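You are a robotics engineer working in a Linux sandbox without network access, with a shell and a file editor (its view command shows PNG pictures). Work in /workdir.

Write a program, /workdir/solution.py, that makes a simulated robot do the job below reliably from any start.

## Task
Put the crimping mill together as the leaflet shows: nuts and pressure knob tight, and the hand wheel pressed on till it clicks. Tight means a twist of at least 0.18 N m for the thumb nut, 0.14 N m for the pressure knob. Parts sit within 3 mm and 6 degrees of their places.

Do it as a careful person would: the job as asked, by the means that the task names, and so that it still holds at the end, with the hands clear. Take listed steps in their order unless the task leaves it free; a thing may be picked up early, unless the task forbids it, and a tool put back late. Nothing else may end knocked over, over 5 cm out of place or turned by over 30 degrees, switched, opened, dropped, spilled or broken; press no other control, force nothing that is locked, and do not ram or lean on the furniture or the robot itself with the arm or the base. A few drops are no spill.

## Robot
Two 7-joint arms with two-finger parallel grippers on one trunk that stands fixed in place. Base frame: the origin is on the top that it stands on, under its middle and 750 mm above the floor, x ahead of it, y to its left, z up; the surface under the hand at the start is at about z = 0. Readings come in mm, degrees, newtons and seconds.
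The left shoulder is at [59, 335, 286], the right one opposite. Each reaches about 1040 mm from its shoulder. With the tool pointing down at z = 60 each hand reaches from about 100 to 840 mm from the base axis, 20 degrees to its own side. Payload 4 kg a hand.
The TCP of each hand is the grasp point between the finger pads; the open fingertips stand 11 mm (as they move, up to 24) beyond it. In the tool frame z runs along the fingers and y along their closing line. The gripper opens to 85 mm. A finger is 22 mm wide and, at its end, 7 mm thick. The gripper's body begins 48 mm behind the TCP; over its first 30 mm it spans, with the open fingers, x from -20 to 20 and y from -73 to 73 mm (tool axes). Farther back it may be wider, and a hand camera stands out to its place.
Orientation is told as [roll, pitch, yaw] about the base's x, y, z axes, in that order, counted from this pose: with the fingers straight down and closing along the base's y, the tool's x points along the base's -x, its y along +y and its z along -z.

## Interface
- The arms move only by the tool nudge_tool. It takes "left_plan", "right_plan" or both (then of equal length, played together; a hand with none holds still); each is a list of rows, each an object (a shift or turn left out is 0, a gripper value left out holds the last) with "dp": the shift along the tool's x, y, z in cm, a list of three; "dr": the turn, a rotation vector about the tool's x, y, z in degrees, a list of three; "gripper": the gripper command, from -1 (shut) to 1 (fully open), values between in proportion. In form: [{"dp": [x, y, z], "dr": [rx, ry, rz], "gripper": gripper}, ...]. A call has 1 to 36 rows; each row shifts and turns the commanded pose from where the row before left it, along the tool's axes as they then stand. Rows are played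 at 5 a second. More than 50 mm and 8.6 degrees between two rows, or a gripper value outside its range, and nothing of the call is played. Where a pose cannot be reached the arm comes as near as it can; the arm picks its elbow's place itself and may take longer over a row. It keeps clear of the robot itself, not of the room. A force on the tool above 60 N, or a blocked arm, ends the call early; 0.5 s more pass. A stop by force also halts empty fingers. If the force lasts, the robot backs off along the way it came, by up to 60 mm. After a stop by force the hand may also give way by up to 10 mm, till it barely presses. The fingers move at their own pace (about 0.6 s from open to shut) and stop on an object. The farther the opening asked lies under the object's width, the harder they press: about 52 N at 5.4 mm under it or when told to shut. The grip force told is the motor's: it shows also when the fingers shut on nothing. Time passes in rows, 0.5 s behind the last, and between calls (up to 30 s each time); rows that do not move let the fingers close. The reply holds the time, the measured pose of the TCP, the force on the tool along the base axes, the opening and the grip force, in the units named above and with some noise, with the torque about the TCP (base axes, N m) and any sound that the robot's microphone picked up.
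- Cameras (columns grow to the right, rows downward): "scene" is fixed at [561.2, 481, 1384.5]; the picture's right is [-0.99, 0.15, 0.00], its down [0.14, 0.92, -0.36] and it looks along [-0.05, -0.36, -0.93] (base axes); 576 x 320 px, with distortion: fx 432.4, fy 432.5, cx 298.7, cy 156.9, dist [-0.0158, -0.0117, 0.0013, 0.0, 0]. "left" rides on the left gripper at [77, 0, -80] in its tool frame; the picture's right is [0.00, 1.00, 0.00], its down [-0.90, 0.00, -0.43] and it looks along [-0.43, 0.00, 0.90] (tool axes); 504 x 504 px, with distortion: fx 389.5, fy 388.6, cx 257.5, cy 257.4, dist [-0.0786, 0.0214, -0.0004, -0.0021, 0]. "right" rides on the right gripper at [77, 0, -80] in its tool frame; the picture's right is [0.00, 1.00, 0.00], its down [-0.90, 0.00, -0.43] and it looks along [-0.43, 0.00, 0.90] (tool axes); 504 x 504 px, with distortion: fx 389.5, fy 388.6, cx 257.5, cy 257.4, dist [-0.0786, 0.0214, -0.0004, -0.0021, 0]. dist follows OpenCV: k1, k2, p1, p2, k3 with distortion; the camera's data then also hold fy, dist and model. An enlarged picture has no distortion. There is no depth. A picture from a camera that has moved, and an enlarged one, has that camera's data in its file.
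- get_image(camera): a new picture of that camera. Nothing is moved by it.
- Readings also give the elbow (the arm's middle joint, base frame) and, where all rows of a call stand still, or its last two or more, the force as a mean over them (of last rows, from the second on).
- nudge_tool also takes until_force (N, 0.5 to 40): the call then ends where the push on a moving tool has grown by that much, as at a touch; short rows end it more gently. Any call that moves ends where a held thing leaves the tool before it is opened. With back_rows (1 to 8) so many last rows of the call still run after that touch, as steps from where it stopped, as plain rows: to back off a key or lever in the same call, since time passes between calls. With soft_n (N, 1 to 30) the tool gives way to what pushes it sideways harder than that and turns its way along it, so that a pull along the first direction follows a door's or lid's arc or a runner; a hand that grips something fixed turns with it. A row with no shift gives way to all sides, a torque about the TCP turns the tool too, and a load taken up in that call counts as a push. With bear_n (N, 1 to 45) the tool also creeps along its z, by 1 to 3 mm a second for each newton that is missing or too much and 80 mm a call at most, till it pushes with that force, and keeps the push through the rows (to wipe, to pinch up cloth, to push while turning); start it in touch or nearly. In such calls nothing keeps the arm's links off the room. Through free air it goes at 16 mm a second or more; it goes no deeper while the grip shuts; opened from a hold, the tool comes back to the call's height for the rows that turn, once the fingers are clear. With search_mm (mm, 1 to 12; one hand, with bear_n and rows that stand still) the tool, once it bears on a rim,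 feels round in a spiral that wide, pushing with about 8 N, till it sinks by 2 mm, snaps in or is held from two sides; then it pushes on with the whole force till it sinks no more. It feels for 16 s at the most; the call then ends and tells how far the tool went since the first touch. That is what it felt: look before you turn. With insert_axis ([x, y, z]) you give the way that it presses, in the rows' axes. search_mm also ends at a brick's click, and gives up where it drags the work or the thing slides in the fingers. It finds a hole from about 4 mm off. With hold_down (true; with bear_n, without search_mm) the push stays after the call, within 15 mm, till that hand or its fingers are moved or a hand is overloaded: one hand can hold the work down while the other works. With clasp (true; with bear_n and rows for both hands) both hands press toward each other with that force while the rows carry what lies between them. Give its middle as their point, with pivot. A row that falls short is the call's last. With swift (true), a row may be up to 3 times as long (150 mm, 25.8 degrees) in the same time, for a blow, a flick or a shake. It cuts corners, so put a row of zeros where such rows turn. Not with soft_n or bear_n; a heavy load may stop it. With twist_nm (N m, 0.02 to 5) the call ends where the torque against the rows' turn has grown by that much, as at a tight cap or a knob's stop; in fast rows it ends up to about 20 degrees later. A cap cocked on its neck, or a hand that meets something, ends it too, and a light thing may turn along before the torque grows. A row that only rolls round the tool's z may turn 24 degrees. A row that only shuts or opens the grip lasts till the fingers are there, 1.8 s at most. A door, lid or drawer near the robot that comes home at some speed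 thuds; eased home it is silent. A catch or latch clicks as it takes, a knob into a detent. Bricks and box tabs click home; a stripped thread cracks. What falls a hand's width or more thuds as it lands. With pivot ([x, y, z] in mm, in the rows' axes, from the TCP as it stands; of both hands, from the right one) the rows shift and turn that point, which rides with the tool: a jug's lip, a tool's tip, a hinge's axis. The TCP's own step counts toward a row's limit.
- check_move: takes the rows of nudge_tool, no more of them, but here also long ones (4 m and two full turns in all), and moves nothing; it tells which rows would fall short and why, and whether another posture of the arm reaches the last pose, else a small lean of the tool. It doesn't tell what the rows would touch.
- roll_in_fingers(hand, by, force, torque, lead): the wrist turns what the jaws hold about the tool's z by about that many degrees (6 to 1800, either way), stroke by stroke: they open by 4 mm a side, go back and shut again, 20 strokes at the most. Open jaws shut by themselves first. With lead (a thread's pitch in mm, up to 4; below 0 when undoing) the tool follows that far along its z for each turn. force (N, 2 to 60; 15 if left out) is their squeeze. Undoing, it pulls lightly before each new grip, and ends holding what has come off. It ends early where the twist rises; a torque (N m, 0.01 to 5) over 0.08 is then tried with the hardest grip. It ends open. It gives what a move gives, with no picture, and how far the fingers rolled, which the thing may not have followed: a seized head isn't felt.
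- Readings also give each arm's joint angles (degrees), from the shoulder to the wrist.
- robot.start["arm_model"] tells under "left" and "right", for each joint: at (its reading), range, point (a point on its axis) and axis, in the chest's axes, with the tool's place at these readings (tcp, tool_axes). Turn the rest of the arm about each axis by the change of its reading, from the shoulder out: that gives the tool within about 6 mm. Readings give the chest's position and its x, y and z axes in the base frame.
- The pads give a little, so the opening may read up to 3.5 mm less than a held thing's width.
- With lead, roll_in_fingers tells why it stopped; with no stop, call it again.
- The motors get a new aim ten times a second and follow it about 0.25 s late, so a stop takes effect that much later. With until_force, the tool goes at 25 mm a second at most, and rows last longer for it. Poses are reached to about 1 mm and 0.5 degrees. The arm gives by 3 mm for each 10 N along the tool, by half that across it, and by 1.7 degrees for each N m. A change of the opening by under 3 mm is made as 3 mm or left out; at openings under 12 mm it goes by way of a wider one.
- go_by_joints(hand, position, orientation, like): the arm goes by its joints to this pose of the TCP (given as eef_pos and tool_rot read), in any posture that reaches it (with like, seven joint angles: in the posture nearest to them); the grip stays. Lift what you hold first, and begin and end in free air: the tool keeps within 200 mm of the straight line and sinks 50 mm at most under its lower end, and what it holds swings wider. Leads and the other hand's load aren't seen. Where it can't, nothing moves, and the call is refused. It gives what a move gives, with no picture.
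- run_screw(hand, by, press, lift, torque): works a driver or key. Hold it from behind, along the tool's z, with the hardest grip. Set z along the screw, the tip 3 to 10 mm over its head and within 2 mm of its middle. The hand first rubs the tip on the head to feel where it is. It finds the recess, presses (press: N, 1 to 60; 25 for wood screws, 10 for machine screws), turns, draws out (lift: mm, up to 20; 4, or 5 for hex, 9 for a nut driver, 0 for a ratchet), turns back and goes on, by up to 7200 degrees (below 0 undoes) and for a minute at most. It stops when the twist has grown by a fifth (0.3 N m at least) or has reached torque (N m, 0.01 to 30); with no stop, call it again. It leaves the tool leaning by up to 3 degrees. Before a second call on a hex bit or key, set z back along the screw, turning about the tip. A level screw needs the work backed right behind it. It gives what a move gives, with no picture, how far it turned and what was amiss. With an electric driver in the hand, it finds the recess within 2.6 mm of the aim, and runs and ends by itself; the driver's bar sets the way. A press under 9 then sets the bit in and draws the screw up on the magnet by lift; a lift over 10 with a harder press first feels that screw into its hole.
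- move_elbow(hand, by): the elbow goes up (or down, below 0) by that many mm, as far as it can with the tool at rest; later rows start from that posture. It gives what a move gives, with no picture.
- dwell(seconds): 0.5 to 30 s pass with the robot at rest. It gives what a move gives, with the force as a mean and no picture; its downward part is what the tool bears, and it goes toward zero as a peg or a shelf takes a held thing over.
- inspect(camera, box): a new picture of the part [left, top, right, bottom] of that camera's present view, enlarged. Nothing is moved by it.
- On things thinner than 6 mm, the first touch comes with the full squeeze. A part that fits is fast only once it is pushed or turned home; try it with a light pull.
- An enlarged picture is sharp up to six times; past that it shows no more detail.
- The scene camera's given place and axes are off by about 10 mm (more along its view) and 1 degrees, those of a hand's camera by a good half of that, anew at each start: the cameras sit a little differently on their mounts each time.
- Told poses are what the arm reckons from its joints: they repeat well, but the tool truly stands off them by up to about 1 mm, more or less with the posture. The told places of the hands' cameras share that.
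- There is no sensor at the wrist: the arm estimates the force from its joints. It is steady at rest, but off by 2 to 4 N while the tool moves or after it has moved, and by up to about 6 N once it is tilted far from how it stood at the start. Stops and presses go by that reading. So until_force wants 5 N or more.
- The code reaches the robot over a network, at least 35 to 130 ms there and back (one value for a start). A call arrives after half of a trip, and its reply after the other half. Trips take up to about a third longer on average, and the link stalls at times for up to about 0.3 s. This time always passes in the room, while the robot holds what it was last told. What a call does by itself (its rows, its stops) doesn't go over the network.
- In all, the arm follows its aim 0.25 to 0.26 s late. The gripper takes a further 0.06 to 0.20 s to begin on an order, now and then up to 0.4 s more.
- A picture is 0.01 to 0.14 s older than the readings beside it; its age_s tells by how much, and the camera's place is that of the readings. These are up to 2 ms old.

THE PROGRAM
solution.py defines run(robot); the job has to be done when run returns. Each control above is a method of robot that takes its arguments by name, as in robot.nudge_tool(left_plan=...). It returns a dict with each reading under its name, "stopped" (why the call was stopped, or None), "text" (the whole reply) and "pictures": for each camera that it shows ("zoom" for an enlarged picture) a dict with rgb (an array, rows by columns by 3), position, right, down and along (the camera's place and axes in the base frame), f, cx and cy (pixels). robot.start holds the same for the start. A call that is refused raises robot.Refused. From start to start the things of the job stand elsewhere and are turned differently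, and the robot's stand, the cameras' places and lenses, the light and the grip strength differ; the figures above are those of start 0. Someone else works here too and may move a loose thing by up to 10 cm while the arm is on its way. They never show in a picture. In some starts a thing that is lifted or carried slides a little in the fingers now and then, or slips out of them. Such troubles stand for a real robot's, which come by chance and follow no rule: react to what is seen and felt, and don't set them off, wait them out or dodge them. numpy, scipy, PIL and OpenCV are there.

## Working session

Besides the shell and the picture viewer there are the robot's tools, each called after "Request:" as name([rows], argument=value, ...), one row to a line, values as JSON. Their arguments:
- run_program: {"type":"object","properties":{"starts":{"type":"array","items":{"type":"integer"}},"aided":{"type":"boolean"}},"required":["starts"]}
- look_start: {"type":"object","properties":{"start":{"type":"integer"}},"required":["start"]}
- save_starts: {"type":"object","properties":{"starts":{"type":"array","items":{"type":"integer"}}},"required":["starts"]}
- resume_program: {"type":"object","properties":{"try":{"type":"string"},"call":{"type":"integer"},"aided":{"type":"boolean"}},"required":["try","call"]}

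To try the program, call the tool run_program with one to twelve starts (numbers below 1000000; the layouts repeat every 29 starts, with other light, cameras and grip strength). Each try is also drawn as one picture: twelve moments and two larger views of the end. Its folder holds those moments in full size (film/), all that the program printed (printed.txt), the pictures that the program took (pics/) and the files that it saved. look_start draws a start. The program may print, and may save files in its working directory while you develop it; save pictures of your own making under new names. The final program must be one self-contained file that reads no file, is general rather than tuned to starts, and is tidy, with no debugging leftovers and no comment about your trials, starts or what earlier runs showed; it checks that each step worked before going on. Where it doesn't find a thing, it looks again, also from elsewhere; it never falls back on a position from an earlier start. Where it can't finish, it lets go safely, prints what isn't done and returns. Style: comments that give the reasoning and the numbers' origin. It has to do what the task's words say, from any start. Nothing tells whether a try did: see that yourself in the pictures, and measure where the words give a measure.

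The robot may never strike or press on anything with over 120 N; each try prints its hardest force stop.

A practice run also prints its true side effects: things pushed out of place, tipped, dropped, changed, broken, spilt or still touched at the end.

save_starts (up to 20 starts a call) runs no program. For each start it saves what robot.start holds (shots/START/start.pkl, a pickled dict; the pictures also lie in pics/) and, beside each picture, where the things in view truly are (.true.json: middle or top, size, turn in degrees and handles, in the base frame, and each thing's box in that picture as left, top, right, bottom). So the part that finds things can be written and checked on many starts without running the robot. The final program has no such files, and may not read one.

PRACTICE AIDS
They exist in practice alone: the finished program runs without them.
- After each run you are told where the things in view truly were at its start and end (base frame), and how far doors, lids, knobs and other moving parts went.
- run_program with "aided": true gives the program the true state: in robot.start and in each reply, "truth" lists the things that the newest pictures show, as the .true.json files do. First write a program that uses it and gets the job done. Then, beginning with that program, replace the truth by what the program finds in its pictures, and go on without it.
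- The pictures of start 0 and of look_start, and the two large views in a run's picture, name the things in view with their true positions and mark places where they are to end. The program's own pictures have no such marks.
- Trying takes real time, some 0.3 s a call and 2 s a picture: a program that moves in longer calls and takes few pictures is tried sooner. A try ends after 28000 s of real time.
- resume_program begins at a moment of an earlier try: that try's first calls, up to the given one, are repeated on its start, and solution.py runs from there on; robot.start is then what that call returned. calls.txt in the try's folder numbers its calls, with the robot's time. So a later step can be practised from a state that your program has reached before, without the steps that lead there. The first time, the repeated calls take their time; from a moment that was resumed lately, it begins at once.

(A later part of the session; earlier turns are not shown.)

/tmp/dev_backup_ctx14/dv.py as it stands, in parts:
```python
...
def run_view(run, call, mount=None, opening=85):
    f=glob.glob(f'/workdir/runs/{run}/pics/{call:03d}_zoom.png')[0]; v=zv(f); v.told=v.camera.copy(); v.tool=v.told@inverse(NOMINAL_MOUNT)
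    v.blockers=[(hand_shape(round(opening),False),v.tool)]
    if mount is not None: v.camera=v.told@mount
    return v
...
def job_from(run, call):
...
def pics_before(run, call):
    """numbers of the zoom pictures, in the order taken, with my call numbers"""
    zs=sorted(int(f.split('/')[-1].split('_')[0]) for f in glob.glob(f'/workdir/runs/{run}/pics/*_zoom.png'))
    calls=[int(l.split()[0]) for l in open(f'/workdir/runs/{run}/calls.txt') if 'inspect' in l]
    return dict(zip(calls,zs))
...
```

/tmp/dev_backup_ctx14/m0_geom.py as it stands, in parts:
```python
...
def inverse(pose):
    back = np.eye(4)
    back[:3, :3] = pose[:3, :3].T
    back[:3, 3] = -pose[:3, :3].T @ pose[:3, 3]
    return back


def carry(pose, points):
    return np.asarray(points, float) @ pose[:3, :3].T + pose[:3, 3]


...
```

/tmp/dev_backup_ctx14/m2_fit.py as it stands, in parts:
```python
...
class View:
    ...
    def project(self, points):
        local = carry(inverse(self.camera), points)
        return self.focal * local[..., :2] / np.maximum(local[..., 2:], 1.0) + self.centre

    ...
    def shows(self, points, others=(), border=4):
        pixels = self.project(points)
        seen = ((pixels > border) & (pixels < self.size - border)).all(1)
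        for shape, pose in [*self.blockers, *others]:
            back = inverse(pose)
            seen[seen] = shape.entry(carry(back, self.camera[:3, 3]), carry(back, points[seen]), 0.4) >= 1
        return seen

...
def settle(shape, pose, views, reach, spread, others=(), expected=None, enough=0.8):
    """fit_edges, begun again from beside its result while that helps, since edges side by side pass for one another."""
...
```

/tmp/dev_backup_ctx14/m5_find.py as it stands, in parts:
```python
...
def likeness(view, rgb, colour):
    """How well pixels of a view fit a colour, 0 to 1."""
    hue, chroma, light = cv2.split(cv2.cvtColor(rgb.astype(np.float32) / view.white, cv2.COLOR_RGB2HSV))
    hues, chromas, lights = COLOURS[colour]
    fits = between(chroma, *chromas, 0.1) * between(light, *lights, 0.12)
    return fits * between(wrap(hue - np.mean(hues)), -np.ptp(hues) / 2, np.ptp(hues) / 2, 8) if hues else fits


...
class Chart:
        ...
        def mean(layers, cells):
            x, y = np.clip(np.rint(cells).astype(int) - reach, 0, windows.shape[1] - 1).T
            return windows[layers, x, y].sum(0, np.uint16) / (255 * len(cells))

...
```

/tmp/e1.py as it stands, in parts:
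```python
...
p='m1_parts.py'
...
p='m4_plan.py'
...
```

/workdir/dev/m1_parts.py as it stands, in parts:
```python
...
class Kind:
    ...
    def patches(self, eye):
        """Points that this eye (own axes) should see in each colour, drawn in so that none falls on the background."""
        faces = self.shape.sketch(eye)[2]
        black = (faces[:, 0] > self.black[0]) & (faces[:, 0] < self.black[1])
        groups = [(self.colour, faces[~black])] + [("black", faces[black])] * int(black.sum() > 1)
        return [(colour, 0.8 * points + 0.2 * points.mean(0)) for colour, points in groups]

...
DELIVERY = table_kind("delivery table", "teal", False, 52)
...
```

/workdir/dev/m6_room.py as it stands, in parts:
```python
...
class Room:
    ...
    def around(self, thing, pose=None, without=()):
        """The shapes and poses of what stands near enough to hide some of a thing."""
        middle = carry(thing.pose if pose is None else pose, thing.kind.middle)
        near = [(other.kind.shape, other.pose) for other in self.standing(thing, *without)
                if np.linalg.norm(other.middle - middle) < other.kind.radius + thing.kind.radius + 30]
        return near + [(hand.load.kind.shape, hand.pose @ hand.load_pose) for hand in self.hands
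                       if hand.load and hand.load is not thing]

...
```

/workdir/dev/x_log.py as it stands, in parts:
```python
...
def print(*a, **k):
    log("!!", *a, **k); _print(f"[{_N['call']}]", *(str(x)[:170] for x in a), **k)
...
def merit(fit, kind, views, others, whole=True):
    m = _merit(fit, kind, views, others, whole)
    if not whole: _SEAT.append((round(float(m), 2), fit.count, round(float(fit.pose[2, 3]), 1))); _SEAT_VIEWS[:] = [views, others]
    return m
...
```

View /tmp/o.png

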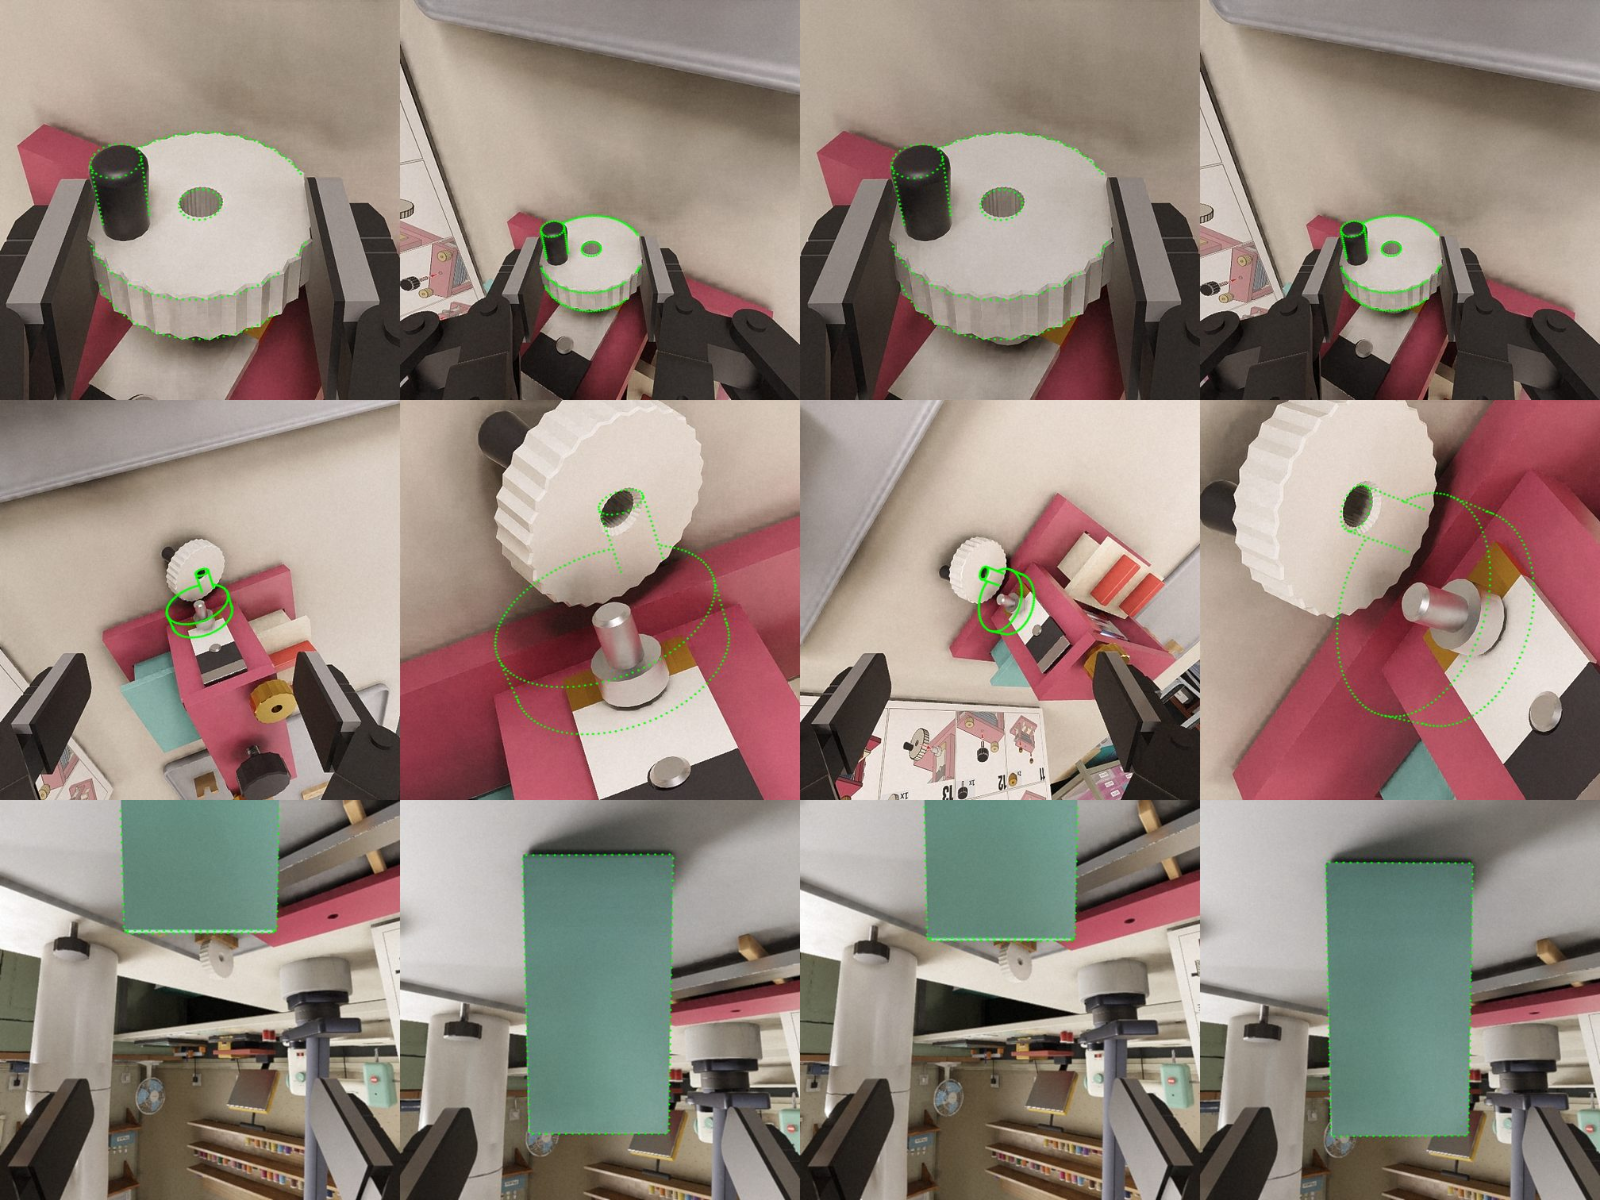

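```bash
cd /workdir/dev; export OMP_NUM_THREADS=1; cat > _t.py <<'EOF'
from dv import *
run='036_start178'
for call,st in ((184,192),(209,217),(234,244)):
    job=job_from(run,st); zs=pics_before(run,call); cs=[c for c in zs if c<=call][-2:]
    t=[p for p in job.parts if p.kind is DELIVERY][-1]
    best=None
    for h in job.hands:
        views=[run_view(run,zs[c],h.mount) for c in cs]
        oth=job.around(t)
        f=settle(DELIVERY.shape,t.pose,views,3,(4,4,4,6,6,6),oth)
        if best is None or f.support>best[0].support: best=f,views,oth
    f,views,oth=best
    print(call,'support',round(f.support,2),'merit',round(merit(f,DELIVERY,views,oth),2),'partial',round(merit(f,DELIVERY,views,oth,False),2))
    for v in views:
        for colour,patch in DELIVERY.patches(carry(inverse(f.pose),v.camera[:3,3])):
            pts=carry(f.pose,patch); seen=v.shows(pts,oth); x,y=v.project(pts[seen]).astype(int).T
            hsv=cv2.cvtColor(v.rgb[y,x][None].astype(np.float32)/v.white,cv2.COLOR_RGB2HSV)[0]
            print('   white',v.white,'seen',seen.mean().round(2),'hsv',np.median(hsv,0),'like',likeness(v,v.rgb[y,x][None],colour).mean().round(2))
EOF
python3 _t.py; cd ../runs; f() { sed -n "/== $2/,/== $3/p" $1/log.txt | grep -v '^      #' | grep -vE '^   (frame True)' | grep -vE "read .* merit 0\.[0-2]" | cut -c1-160; }; echo 181; f 036_start181 "top bearing" "pressure bar" | head -30; echo 182;  f 036_start182 "paper guide" "low bearing" | head -60; echo 179; f 036_start179 "feed table" "delivery table" | head -40
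```

```text
184 support 0.95 merit 0.44 partial 0.44
   white [211. 205. 198.] seen 0.45 hsv [166.83   0.28   0.66] like 0.09
   white [206. 202. 199.] seen 1.0 hsv [165.74   0.27   0.68] like 0.05
209 support 0.97 merit 0.49 partial 0.49
   white [211. 205. 198.] seen 0.55 hsv [167.53   0.28   0.68] like 0.13
   white [198. 194. 191.] seen 1.0 hsv [165.5    0.27   0.68] like 0.09
234 support 0.9 merit 0.43 partial 0.43
   white [213. 207. 199.] seen 0.45 hsv [166.84   0.28   0.67] like 0.13
   white [187. 184. 181.] seen 1.0 hsv [166.08   0.27   0.69] like 0.07
181
== top bearing at call 343 t 551.4 real 1527 cpu 279
   read top bearing merit 0.91 at [ 704.  -171.4   14.1] tilt 0 moved [-0.02  0.74  0.45 -0.1  -0.57 -0.24]
   plan top bearing  right cost 0.5 drop 7.0 tilt 0 lean 0 hold 0.95 w 18.8
   load firm 0.92 n 260 slid 0.92  moved [ 0.19  0.01  0.23 -0.29  0.03 -0.17]
   load firm 0.90 n 247 slid 0.90  moved [ 0.03 -0.02  0.01 -0.03 -0.04  0.05]
   inserted [-0.39  0.05  6.61  0.23 -0.02 -0.09]
   seat top bearing off [-0.05  0.05  0.19  0.13  0.14  0.48] 15 [(0.97, 260, 71.7), (0.96, 234, 70.7), (0.95, 258, 71.6)]
== top bearing at call 364 t 579.2 real 1575 cpu 283
   read top bearing merit 0.68 at [ 787.7 -111.8   14.1] tilt 0 moved [-0.33  1.04  0.69 -0.1  -0.43  0.01]
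   plan top bearing  right cost 3.6 drop 7.0 tilt 20 lean 20 hold 0.69 w 18.8
!! Trying again: the fingers shut to 0.0 mm on the top bearing, which is 18.8 mm wide.
== top bearing at call 380 t 604.9 real 1605 cpu 287
!! Trying again: the top bearing isn't seen where it lay.
== top bearing at call 392 t 629.8 real 1632 cpu 290
   read top bearing merit 0.88 at [ 733.6 -108.3   14.1] tilt 0
   read top bearing merit 0.42 at [ 966.2 -328.5   16.8] tilt 90
   read pressure knob merit 0.32 at [1019.7 -342.    11.9] tilt 59
   read pressure knob merit 0.30 at [ 991.1 -352.6   11.9] tilt 60
   read pressure knob merit 0.32 at [ 956.4 -353.8   12. ] tilt 59
   sought top bearing
   read top bearing merit 0.90 at [ 733.6 -108.2   14.3] tilt 0 moved [ 0.08 -0.19  0.18 -0.1  -0.05  0.13]
   plan top bearing  right cost 6.2 drop 7.0 tilt 10 lean 10 hold 0.85 w 18.8
   load firm 0.92 n 265 slid 0.91  moved [ 0.1   0.15  0.15  0.03  0.07 -0.1 ]
   load firm 0.93 n 264 slid 0.93  moved [ 0.02 -0.02 -0.01 -0.01 -0.06 -0.01]
   inserted [ 0.22 -0.05  6.52 -0.02  0.14  0.17]
   seat top bearing off [ 0.3  -0.12 -0.01 -0.64  1.18  0.71] 15 [(0.88, 224, 70.4), (0.86, 326, 71.7), (0.84, 238, 72.1)]
== pressure bar at call 424 t 693.0 real 1750 cpu 324
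182
== paper guide at call 139 t 305.1 real 1071 cpu 234
   read paper guide merit 0.84 at [ 594.1 -279.7   14. ] tilt 1 moved [-0.26  0.2   0.01  0.58  0.07  0.34]
   plan paper guide  right cost 0.1 drop 1.0 tilt 1 lean 0 hold 1.00 w 8
   load firm 0.76 n 146 slid 0.81  moved [-0.45 -0.02  0.35 -0.15  1.13 -0.01]
   load firm 0.75 n 138 slid 0.87 SLID moved [-0.02  0.05 -0.19  0.17  1.29 -0.08]
   load firm 0.83 n 142 slid 0.87  moved [-0.    0.03 -0.1   0.05  0.2   0.11]
   inserted [-0.22  0.02  0.84  0.07  0.19 -0.1 ]
   seat paper guide off [ 0.03 -0.65  0.75  0.14  0.25 -0.19] 8 [(0.89, 278, 51.1), (0.87, 282, 51.1), (0.87, 232, 50.3)]
== paper guide at call 168 t 353.3 real 1143 cpu 246
   read paper guide merit 0.45 at [ 432.1 -180.3    8.7] tilt 90 moved [ 0.07  0.14  0.53 -0.05 -0.09  0.25]
!! Trying again: the paper guide isn't seen where it lay.
== paper guide at call 178 t 378.7 real 1183 cpu 256
   read paper guide merit 0.82 at [ 402.6 -188.7    9.5] tilt 90
   read paper guide merit 0.46 at [ 409.3 -187.1   21.7] tilt 85
   read paper guide merit 0.36 at [ 394.1 -195.5   11. ] tilt 93
   sought paper guide
   read paper guide merit 0.77 at [ 403.7 -189.4    9.1] tilt 90 moved [ 0.4   1.09  0.71 -0.14  0.38 -0.42]
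   plan paper guide PARK 90[630.  95.   4.] left cost 21.9 drop 0.0 tilt 1 lean 0 hold 0.30 w 38
!! Trying again: the fingers shut to 0.0 mm on the paper guide, which is 38 mm wide.
== paper guide at call 210 t 449.3 real 1283 cpu 276
   read paper guide merit 0.73 at [ 394.3 -192.     9. ] tilt 90 moved [ 0.25 -9.55  1.89  0.59 -0.62  0.27]
   read paper guide merit 0.68 at [ 394.3 -191.9    9.3] tilt 90 moved [-0.26 -0.06 -0.02  0.01 -0.16  0.13]
   dragged paper guide from [ 394.26 -191.95    9.3 ] to [ 401.76 -178.96    9.3 ] lost False
   read paper guide merit 0.76 at [ 401.6 -179.4    9.1] tilt 90 moved [ 0.23 -0.21  0.47  0.02  0.46 -0.1 ]
   plan paper guide PARK 90[ 595. -100.    4.] right cost 25.1 drop 0.0 tilt 0 lean 0 hold 0.26 w 38
!! Trying again: the paper guide has left the fingers.
== paper guide at call 252 t 556.6 real 1424 cpu 303
   read paper guide merit 0.84 at [ 568.4 -109.     3.3] tilt 90
   read paper guide merit 0.84 at [ 568.4 -109.     3.3] tilt 90
   read paper guide merit 0.40 at [ 727.  -340.2   11.8] tilt 20
   read paper guide merit 0.38 at [452.4 -19.3  27. ] tilt 24
   read paper guide merit 0.37 at [446.   -9.6  22.6] tilt 4
   read paper guide merit 0.45 at [462.4  48.2  59.9] tilt 18
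   read paper guide merit 0.32 at [549.7  26.3 108. ] tilt 0
   sought paper guide
   read paper guide merit 0.66 at [ 568.4 -108.9    3.1] tilt 91 moved [ 0.26  0.04 -0.08 -0.23  1.26  0.08]
   plan paper guide PARK 0[ 595. -100.   10.] right cost 16.3 drop 0.0 tilt 46 lean 45 hold 0.28 w 38
   load firm 0.65 n 252 slid 0.75 SLID moved [ 1.05 -0.02  0.62 -0.1  -5.14  0.11]
   load firm 0.63 n 251 slid 0.66  moved [-0.68  0.02 -0.4  -0.14  0.63 -0.01]
   read paper guide merit 0.31 at [ 595.2 -107.1   20. ] tilt 90 moved [-7.05  0.33 11.17 89.69  2.55 -2.37]
!! Trying again: the paper guide isn't seen where it lay.
== paper guide at call 299 t 674.5 real 1605 cpu 358
   read paper guide merit 0.78 at [ 595.3 -115.6    2.7] tilt 87
   read paper guide merit 0.32 at [ 601.4 -119.5   22.8] tilt 96
   read paper guide merit 0.34 at [452.9 -19.   24. ] tilt 1
   read paper guide merit 0.31 at [549.8  26.7 108.2] tilt 1
   read paper guide merit 0.30 at [550.8  19.9 107.8] tilt 0
   sought paper guide
   read paper guide merit 0.69 at [ 595.7 -116.5    4.5] tilt 93 moved [-1.78  0.34  0.97 -0.01  5.88  1.64]
   plan paper guide PARK 0[ 595. -100.   10.] right cost 19.1 drop 0.0 tilt 53 lean 40 hold 0.31 w 38
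   load firm 0.75 n 258 slid 0.76  moved [ 0.13 -0.05  0.28  0.05 -0.79 -0.03]
   read paper guide merit 0.80 at [595.3 -99.2   9.6] tilt 1 moved [ 0.42 -0.06 -0.29  0.41  1.17 -0.82]
   plan paper guide  right cost 4.6 drop 1.0 tilt 1 lean 0 hold 1.00 w 8
   load firm 0.75 n 137 slid 0.82  moved [-0.16  0.01  0.35 -0.    0.36  0.12]
   load firm 0.70 n 136 slid 0.84 SLID moved [-0.03 -0.05  1.37  0.03 -1.96  0.06]
   load firm 0.72 n 137 slid 0.86 SLID moved [-0.03 -0.    1.4   0.07 -2.19 -0.07]
   load firm 0.86 n 141 slid 0.86  moved [-0.04 -0.06 -0.   -0.06  0.17  0.06]
   inserted [ 0.08  0.14 -0.15  0.04  0.08  0.33]
   seat paper guide off [-0.18 -0.11 -0.03  0.23  0.58  0.07] 8 [(0.89, 232, 50.5), (0.88, 320, 51.2), (0.87, 320, 51.3)]
== low bearing at call 359 t 796.7 real 1801 cpu 414
179
== feed table at call 87 t 188.5 real 942 cpu 221
   read feed table merit 0.88 at [594.9 236.4  25.6] tilt 0 moved [ 0.09  0.74  0.85  0.37 -0.38  0.08]
   plan feed table  left cost 0.0 drop 0.0 tilt 0 lean 0 hold 1.00 w 50
!! Trying again: the feed table has left the fingers.
== feed table at call 102 t 242.9 real 997 cpu 225
   read feed table merit 0.82 at [599.8 238.5  25.7] tilt 0
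   read feed table merit 0.82 at [599.8 238.5  25.7] tilt 0
   read feed table merit 0.82 at [599.8 238.5  25.7] tilt 0
   sought feed table
   read feed table merit 0.42 at [599.7 238.5  25.6] tilt 0 moved [-0.    0.07 -0.16 -0.05  0.02  0.04]
!! Trying again: the feed table isn't seen where it lay.
== feed table at call 124 t 294.1 real 1078 cpu 251
   read feed table merit 0.75 at [586.5 293.3  25.6] tilt 1
   read feed table merit 0.71 at [586.6 293.2  25.6] tilt 1
   sought feed table
   read feed table merit 0.88 at [586.  293.3  25.3] tilt 0 moved [ 0.24  0.51 -0.25  0.21 -0.65  0.04]
   plan feed table  left cost 4.5 drop 0.0 tilt 0 lean 0 hold 1.00 w 50
   load firm 0.87 n 343 slid 0.87  moved [-0.05 -0.   -0.07 -0.03 -0.08 -0.07]
   load firm 0.88 n 342 slid 0.88  moved [ 0.04 -0.03  0.03  0.03  0.    0.01]
   inserted [ 0.34 -0.09 -0.   -0.1  -0.03 -0.24]
   seat feed table off [ 0.11 -0.04  0.2   0.02 -0.08 -0.24] 8 [(0.92, 454, 6.5), (0.92, 454, 6.2), (0.92, 452, 6.5)]
== delivery table at call 159 t 360.5 real 1201 cpu 281
```

```bash
cd /workdir/dev && wc -l m*.py && grep -n "COLOURS" -A14 m5_find.py | head -60
```

```text
   287 m0_geom.py
   382 m1_parts.py
   165 m2_fit.py
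   328 m3_arm.py
   204 m4_plan.py
   233 m5_find.py
   348 m6_room.py
   624 m7_job.py
     9 m9_run.py
    14 mosaic.py
  2594 total
10:    hues, chromas, lights = COLOURS[colour]
11-    fits = between(chroma, *chromas, 0.1) * between(light, *lights, 0.12)
12-    return fits * between(wrap(hue - np.mean(hues)), -np.ptp(hues) / 2, np.ptp(hues) / 2, 8) if hues else fits
13-
14-
15-# Hue in degrees, saturation and brightness, as measured in pictures that were scaled to make the table white.
16:COLOURS = {"crimson": ((332, 350), (0.33, 0.9), (0.2, 2)), "red": ((357, 372), (0.4, 1), (0.3, 2)),
17-           "brass": ((36, 56), (0.5, 1), (0.15, 2)), "teal": ((175, 195), (0.18, 0.5), (0.4, 2)),
18-           "blue": ((200, 225), (0.3, 1), (0.1, 2)), "black": (None, (0, 0.3), (0, 0.48)),
19-           "pale": (None, (0, 0.08), (0.72, 2)), "steel": (None, (0, 0.12), (0.4, 2)),
20-           "cream": (None, (0, 0.17), (0.68, 2)), "grey": ((200, 260), (0.04, 0.15), (0.55, 0.88))}
21-DIRECTIONS = 12   # into so many directions the edges are sorted
22-
23-
24-class Chart:
25-    """A view redrawn on a level plane: a layer of edges for each direction, and one for each of some colours."""
26-
27-    def __init__(self, view, centre, half, height, cell, colours, uncovered):
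28-        self.eye, self.height, self.cell = view.camera[:3, 3], height, cell
29-        self.corner, size = np.array(centre[:2]) - half, int(2 * half / cell) + 1
30-        x, y = self.corner[:, None, None] + cell * np.mgrid[:size, :size]
# NOTES (dev only)
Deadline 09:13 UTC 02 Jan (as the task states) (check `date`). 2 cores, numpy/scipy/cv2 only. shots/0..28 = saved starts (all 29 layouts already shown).
Leaflet (dev/leaflet.png): 1 frame; 2 feed table (cream, 2 slots) + delivery table (teal); 3 2x red guides in feed table slots (tab down);
4 2x low bearing (brass, notch up); 5 lower roller (silver); 6 2x middle bearing (white); 7 upper roller (blue); 8 2x top bearing (black, notch down);
9 pressure bar; 10 yoke; 11 2x thumb nut; 12 pressure knob; 13 hand wheel (crank outward) on lower roller's long end.
From above: feed table in front, delivery behind, gears LEFT, wheel RIGHT, studs back-left and front-right. Frame looks 180deg symmetric.
R(tool)=Rz(yaw)Ry(pitch)Rx(roll)@diag(-1,1,-1). Arms mirrored; j7=0 when yaw=azimuth(from shoulder)+180; j7 rises with yaw for RIGHT, falls for LEFT. nudge returns no pictures; picture ~0.4s real.
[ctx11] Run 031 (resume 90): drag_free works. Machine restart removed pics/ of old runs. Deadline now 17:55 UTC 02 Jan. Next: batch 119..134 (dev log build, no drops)
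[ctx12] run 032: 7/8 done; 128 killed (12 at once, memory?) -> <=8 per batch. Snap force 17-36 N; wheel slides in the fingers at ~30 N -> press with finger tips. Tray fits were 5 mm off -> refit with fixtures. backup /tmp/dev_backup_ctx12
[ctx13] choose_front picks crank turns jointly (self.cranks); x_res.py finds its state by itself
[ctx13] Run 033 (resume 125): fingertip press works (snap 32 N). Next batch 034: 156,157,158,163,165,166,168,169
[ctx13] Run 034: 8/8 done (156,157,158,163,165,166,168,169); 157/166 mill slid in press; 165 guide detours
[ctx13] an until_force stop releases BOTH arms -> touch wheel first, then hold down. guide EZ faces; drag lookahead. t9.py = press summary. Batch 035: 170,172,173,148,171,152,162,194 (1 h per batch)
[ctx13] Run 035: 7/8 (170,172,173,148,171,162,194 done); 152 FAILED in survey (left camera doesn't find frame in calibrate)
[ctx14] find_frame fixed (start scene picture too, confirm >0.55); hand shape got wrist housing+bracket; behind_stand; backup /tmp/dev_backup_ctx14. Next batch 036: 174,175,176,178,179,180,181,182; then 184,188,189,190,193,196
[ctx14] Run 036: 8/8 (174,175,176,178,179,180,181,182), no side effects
```

```bash
cd /workdir/dev && cat m0_geom.py
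```

```text
import contextlib
import copy
import functools
import itertools

import cv2
import numpy as np
from scipy.optimize import least_squares
from scipy.spatial import ConvexHull
from scipy.spatial.transform import Rotation

# ---------------------------------------------------------------- poses (4x4, mm, degrees)
EX, EY, EZ = np.eye(3)


def turn(axis, degrees):
    """The pose that turns about an axis through the origin."""
    pose = np.eye(4)
    pose[:3, :3] = cv2.Rodrigues(unit(axis) * np.radians(degrees))[0]
    return pose


def shift(*xyz):
    pose = np.eye(4)
    pose[:3, 3] = np.ravel(xyz)
    return pose


def inverse(pose):
    back = np.eye(4)
    back[:3, :3] = pose[:3, :3].T
    back[:3, 3] = -pose[:3, :3].T @ pose[:3, 3]
    return back


def carry(pose, points):
    return np.asarray(points, float) @ pose[:3, :3].T + pose[:3, 3]


def unit(v):
    v = np.asarray(v, float)
    return v / (np.linalg.norm(v, axis=-1, keepdims=True) + 1e-12)


def small_move(twist):
    """The pose for six numbers: a shift in mm and a rotation vector in degrees."""
    pose = shift(twist[:3])
    pose[:3, :3] = Rotation.from_rotvec(np.radians(twist[3:])).as_matrix()
    return pose


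def twist_of(pose):
    return np.r_[pose[:3, 3], Rotation.from_matrix(pose[:3, :3]).as_rotvec(degrees=True)]


def apart(a, b):
    """How far two poses lie apart: (mm, degrees)."""
    twist = twist_of(inverse(a) @ b)
    return np.linalg.norm(twist[:3]), np.linalg.norm(twist[3:])


def apart_in_turn(pose, poses):
    """The angle between one pose and each of many."""
    trace = (pose[:3, :3] * poses[..., :3, :3]).sum((-1, -2))
    return np.degrees(np.arccos(np.clip((trace - 1) / 2, -1, 1)))


def angle_between(a, b):
    return np.degrees(np.arccos(np.clip(unit(a) @ unit(b), -1, 1)))


def heading(v):
    return np.degrees(np.arctan2(v[1], v[0]))


def wrap(degrees):
    return (degrees + 180) % 360 - 180


def swing(a, b):
    """The least turn that lays direction a on direction b."""
    axis = np.cross(unit(a), unit(b))
    if np.linalg.norm(axis) < 1e-9:
        axis = np.cross(a, EX if abs(unit(a)[0]) < 0.9 else EY)
    return turn(axis, angle_between(a, b))


def upright(side, up, origin=(0, 0, 0)):
    """The pose whose z is up and whose y lies as near to side as it can."""
    z = unit(up)
    x = unit(np.cross(side, z))
    pose = shift(origin)
    pose[:3, :3] = np.c_[x, np.cross(z, x), z]
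    return pose


def turned_about(pose, rotation, point):
    return shift(point) @ rotation @ shift(-np.asarray(point)) @ pose


def levelled(pose):
    return upright(pose[:3, 1], EZ, pose[:3, 3])


def information_about(axes, spread):
    """A spread (mm, degrees) that holds in these axes, given in a part's own, as an information matrix for the part."""
    back = axes[:3, :3].T
    lever = np.cross(np.eye(3), axes[:3, 3]).T * np.pi / 180
    change = np.block([[back, back @ lever], [np.zeros((3, 3)), back]])
    return change.T @ np.diag(1 / np.square(np.array(spread, float))) @ change


# ---------------------------------------------------------------- shapes
class Shape:
    """A thing as the program knows it: edges to match in pictures, and boxes and rods that hide and block."""

    def __init__(self, spacing=2.0, rough=0.2, backdrop=False, fillet=0.0):
        """spacing is that of the edge points, and rough how far the true edges stray from them (mm), as on a knurl.

        A backdrop is a thing in whose outline others are to be sought. fillet is the radius of its boxes' edges.
        """
        self.spacing, self.rough, self.backdrop, self.fillet = spacing, rough, backdrop, fillet
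        self.points, self.tangents, self.sunk = np.zeros((0, 3)), np.zeros((0, 3)), np.zeros(0)
        self.boxes, self.rods, self.outlined = [], [], []

    def add_edge(self, points, tangents, sunk=0.0):
        """sunk is the depth of an edge that lies in a hollow which the boxes leave out."""
        self.points, self.tangents = np.vstack([self.points, points]), np.vstack([self.tangents, tangents])
        self.sunk = np.r_[self.sunk, np.full(len(points), sunk)]

    def line(self, a, b, sunk=0.0):
        a, b = np.array(a, float), np.array(b, float)
        count = max(1, int(np.linalg.norm(b - a) / self.spacing))
        at = (np.arange(count)[:, None] + 0.5) / count
        self.add_edge(a + (b - a) * at, np.tile(unit(b - a), (count, 1)), sunk)

    def rectangle(self, x0, x1, y0, y1, z, sunk=0.0):
        corners = [(x0, y0, z), (x1, y0, z), (x1, y1, z), (x0, y1, z)]
        for a, b in zip(corners, corners[1:] + corners[:1]):
            self.line(a, b, sunk)

    def slot(self, x, y, z, half_width, half_length, chamfer):
        """A slot along y in a top face: the outer and the inner edge of its chamfer."""
        for wider in (0, chamfer):
            self.rectangle(x - half_width - wider, x + half_width + wider, y - half_length - wider,
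                           y + half_length + wider, z - chamfer + wider, chamfer - wider)

    def arc(self, centre, axis, radius, first=0, last=360, least=4):
        """Part of a circle round a coordinate axis (0, 1 or 2); angles count from the next axis."""
        u, v = np.eye(3)[(axis + 1) % 3], np.eye(3)[(axis + 2) % 3]
        count = max(least, int(np.radians(last - first) * radius / self.spacing))
        at = np.radians(first + (last - first) * (np.arange(count)[:, None] + 0.5) / count)
        self.add_edge(centre + radius * (np.cos(at) * u + np.sin(at) * v), np.cos(at) * v - np.sin(at) * u)

    def box(self, x0, x1, y0, y1, z0, z1, edges=True):
        low, high = np.minimum((x0, y0, z0), (x1, y1, z1)), np.maximum((x0, y0, z0), (x1, y1, z1))
        self.boxes.append((shift((low + high) / 2), (high - low) / 2))
        if edges:
            self.rectangle(x0, x1, y0, y1, z0)
            self.rectangle(x0, x1, y0, y1, z1)
            for x, y in itertools.product((x0, x1), (y0, y1)):
                self.line((x, y, z0), (x, y, z1))

    def rod(self, centre, axis, first, last, radius, rims=(1, 1), outline=True):
        """A cylinder along a coordinate axis, from centre + first to centre + last."""
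        along = np.eye(3)[axis]
        entry = (shift(centre + along * (first + last) / 2) @ swing(EZ, along), radius, abs(last - first) / 2)
        self.rods.append(entry)
        if outline:
            self.outlined.append(entry)
        for end, wanted in zip((first, last), rims):
            if wanted:
                self.arc(centre + along * end, axis, radius)

    def include(self, other, pose):
        """Adds another shape, which stands at this pose."""
        self.add_edge(carry(pose, other.points), other.tangents @ pose[:3, :3].T, other.sunk)
        for mine, its in ((self.boxes, other.boxes), (self.rods, other.rods), (self.outlined, other.outlined)):
            mine += [(pose @ place, *sizes) for place, *sizes in its]

    def edges_from(self, eye):
        """The edge points that this eye sees and their tangents, with the outlines that the rods have from there."""
        points, tangents = [self.points], [self.tangents]
        for pose, radius, half in self.outlined:
            local = carry(inverse(pose), eye)
            reach = np.hypot(*local[:2])
            if reach > 1.5 * radius:
                count = max(2, int(2 * half / self.spacing))
                z = ((np.arange(count) + 0.5) / count * 2 - 1) * half
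                for side in (-1, 1):
                    at = np.arctan2(local[1], local[0]) + side * np.arccos(radius / reach)
                    touch = np.tile((radius * np.cos(at), radius * np.sin(at)), (count, 1))
                    points.append(carry(pose, np.c_[touch, z]))
                    tangents.append(np.tile(pose[:3, 2], (count, 1)))
        points, tangents = np.vstack(points), np.vstack(tangents)
        probes = points.copy()
        probes[:len(self.sunk), 2] += self.sunk
        seen = (self.entry(eye, probes, -0.15) >= 1) & (np.abs((unit(points - eye) * tangents).sum(1)) < 0.97)
        if self.fillet:
            # A rounded edge shows up to 0.41 radii inside the sharp one; an outline, less so as a face comes edge on.
            outward, across = self.diagonals, unit(np.cross(tangents, points - eye))
            facing = np.abs((outward * across).sum(1, keepdims=True))
            points = points - self.fillet * outward * (2 ** 0.5 - 1 / np.where(facing > 0.5 ** 0.5, facing, 1))
        return points[seen], tangents[seen]

    def entry(self, eye, points, margin):
        """Where the ray from the eye (0) through each point (1) enters the shape, grown by the margin; inf for a miss."""
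        first = np.full(len(points), np.inf)
        with np.errstate(divide="ignore", invalid="ignore"):
            for pose, half in self.boxes:
                start, ray = (eye - pose[:3, 3]) @ pose[:3, :3], pose[:3, :3].T @ (points - eye).T
                t0, t1 = (-half - margin - start)[:, None] / ray, (half + margin - start)[:, None] / ray
                enter, leave = np.minimum(t0, t1).max(0), np.maximum(t0, t1).min(0)
                first = np.where((enter < leave) & (leave > 0) & (enter < first), enter, first)
            for pose, radius, half in self.rods:
                start, ray = (eye - pose[:3, 3]) @ pose[:3, :3], (points - eye) @ pose[:3, :3]
                a, b = (ray[:, :2] ** 2).sum(1), ray[:, :2] @ start[:2]
                root = np.sqrt(b * b - a * (start[:2] @ start[:2] - (radius + margin) ** 2))
                t0, t1 = (-half - margin - start[2]) / ray[:, 2], (half + margin - start[2]) / ray[:, 2]
                enter = np.maximum((-b - root) / a, np.minimum(t0, t1))
                leave = np.minimum((-b + root) / a, np.maximum(t0, t1))
                first = np.where((enter < leave) & (leave > 0) & (enter < first), enter, first)
        return first

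    def sketch(self, eye):
        """A thinned-out look from the eye's side: 100 edge points, their tangents, and 60 points on the faces."""
        return self.sketch_from(tuple(np.rint(unit(eye - self.middle) * 8)))

    @functools.cache
    def sketch_from(self, direction):
        eye = self.middle + 20 * self.radius * unit(direction)
        points, tangents = self.edges_from(eye)
        # Edges of a rare direction get more than their share, else any long line would match a long part.
        axes = np.abs(tangents).argmax(1)
        shares = np.cumsum(np.bincount(axes)[axes] ** -0.5)
        some = np.searchsorted(shares, (np.arange(100) + 0.5) / 100 * shares[-1])
        faces = self.skin[self.entry(eye, self.skin, -0.15) >= 1]
        return points[some], tangents[some], faces[np.linspace(0, len(faces) - 1, 60).astype(int)]

    def skin(self):
        """Points all over the surface, 4 mm apart, and wider apart on what is bulky."""
        def spread(half, step):
            return np.linspace(-half, half, int(np.ceil(2 * half / step)) + 1)

        points = []
        for pose, half in self.boxes:
            step = max(4.0, half.max() / 12)
            grid = np.stack(np.meshgrid(*[spread(h, step) for h in half]), -1).reshape(-1, 3)
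            points.append(carry(pose, grid[np.isclose(np.abs(grid), half).any(1)]))
        for pose, radius, half in self.rods:
            step = max(4.0, radius / 4)
            rings = [(radius, z) for z in spread(half, step)]
            rings += [(r, z) for r in np.arange(radius - step, 0, -step) for z in (-half, half)]
            for r, z in rings:
                at = spread(np.pi, step / max(r, 2 * step))
                points.append(carry(pose, np.c_[r * np.cos(at), r * np.sin(at), np.full(len(at), z)]))
        return np.vstack(points)

    def diagonals(self):
        """For each edge point the way out of its box, midway between the two faces."""
        ways = np.zeros_like(self.points)
        for pose, half in self.boxes:
            local = carry(inverse(pose), self.points)
            on_faces = np.isclose(np.abs(local), half)
            own = (on_faces.sum(1) == 2) & (np.abs(local) < half + 1e-6).all(1)
            ways[own] = (np.sign(local) * on_faces)[own] @ pose[:3, :3].T / 2 ** 0.5
        return ways

    def corners(self):
        """For each box and rod, the points that span it."""
        cube, at = np.array(list(itertools.product((-1, 1), repeat=3))), np.radians(np.arange(0, 720, 30))
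        drum = np.c_[np.cos(at), np.sin(at), np.repeat((-1, 1), 12)]
        return ([carry(pose, cube * half) for pose, half in self.boxes]
                + [carry(pose, drum * (radius, radius, half)) for pose, radius, half in self.rods])

    def middle(self):
        return (self.skin.min(0) + self.skin.max(0)) / 2

    def radius(self):
        return np.linalg.norm(self.skin - self.middle, axis=1).max()
```

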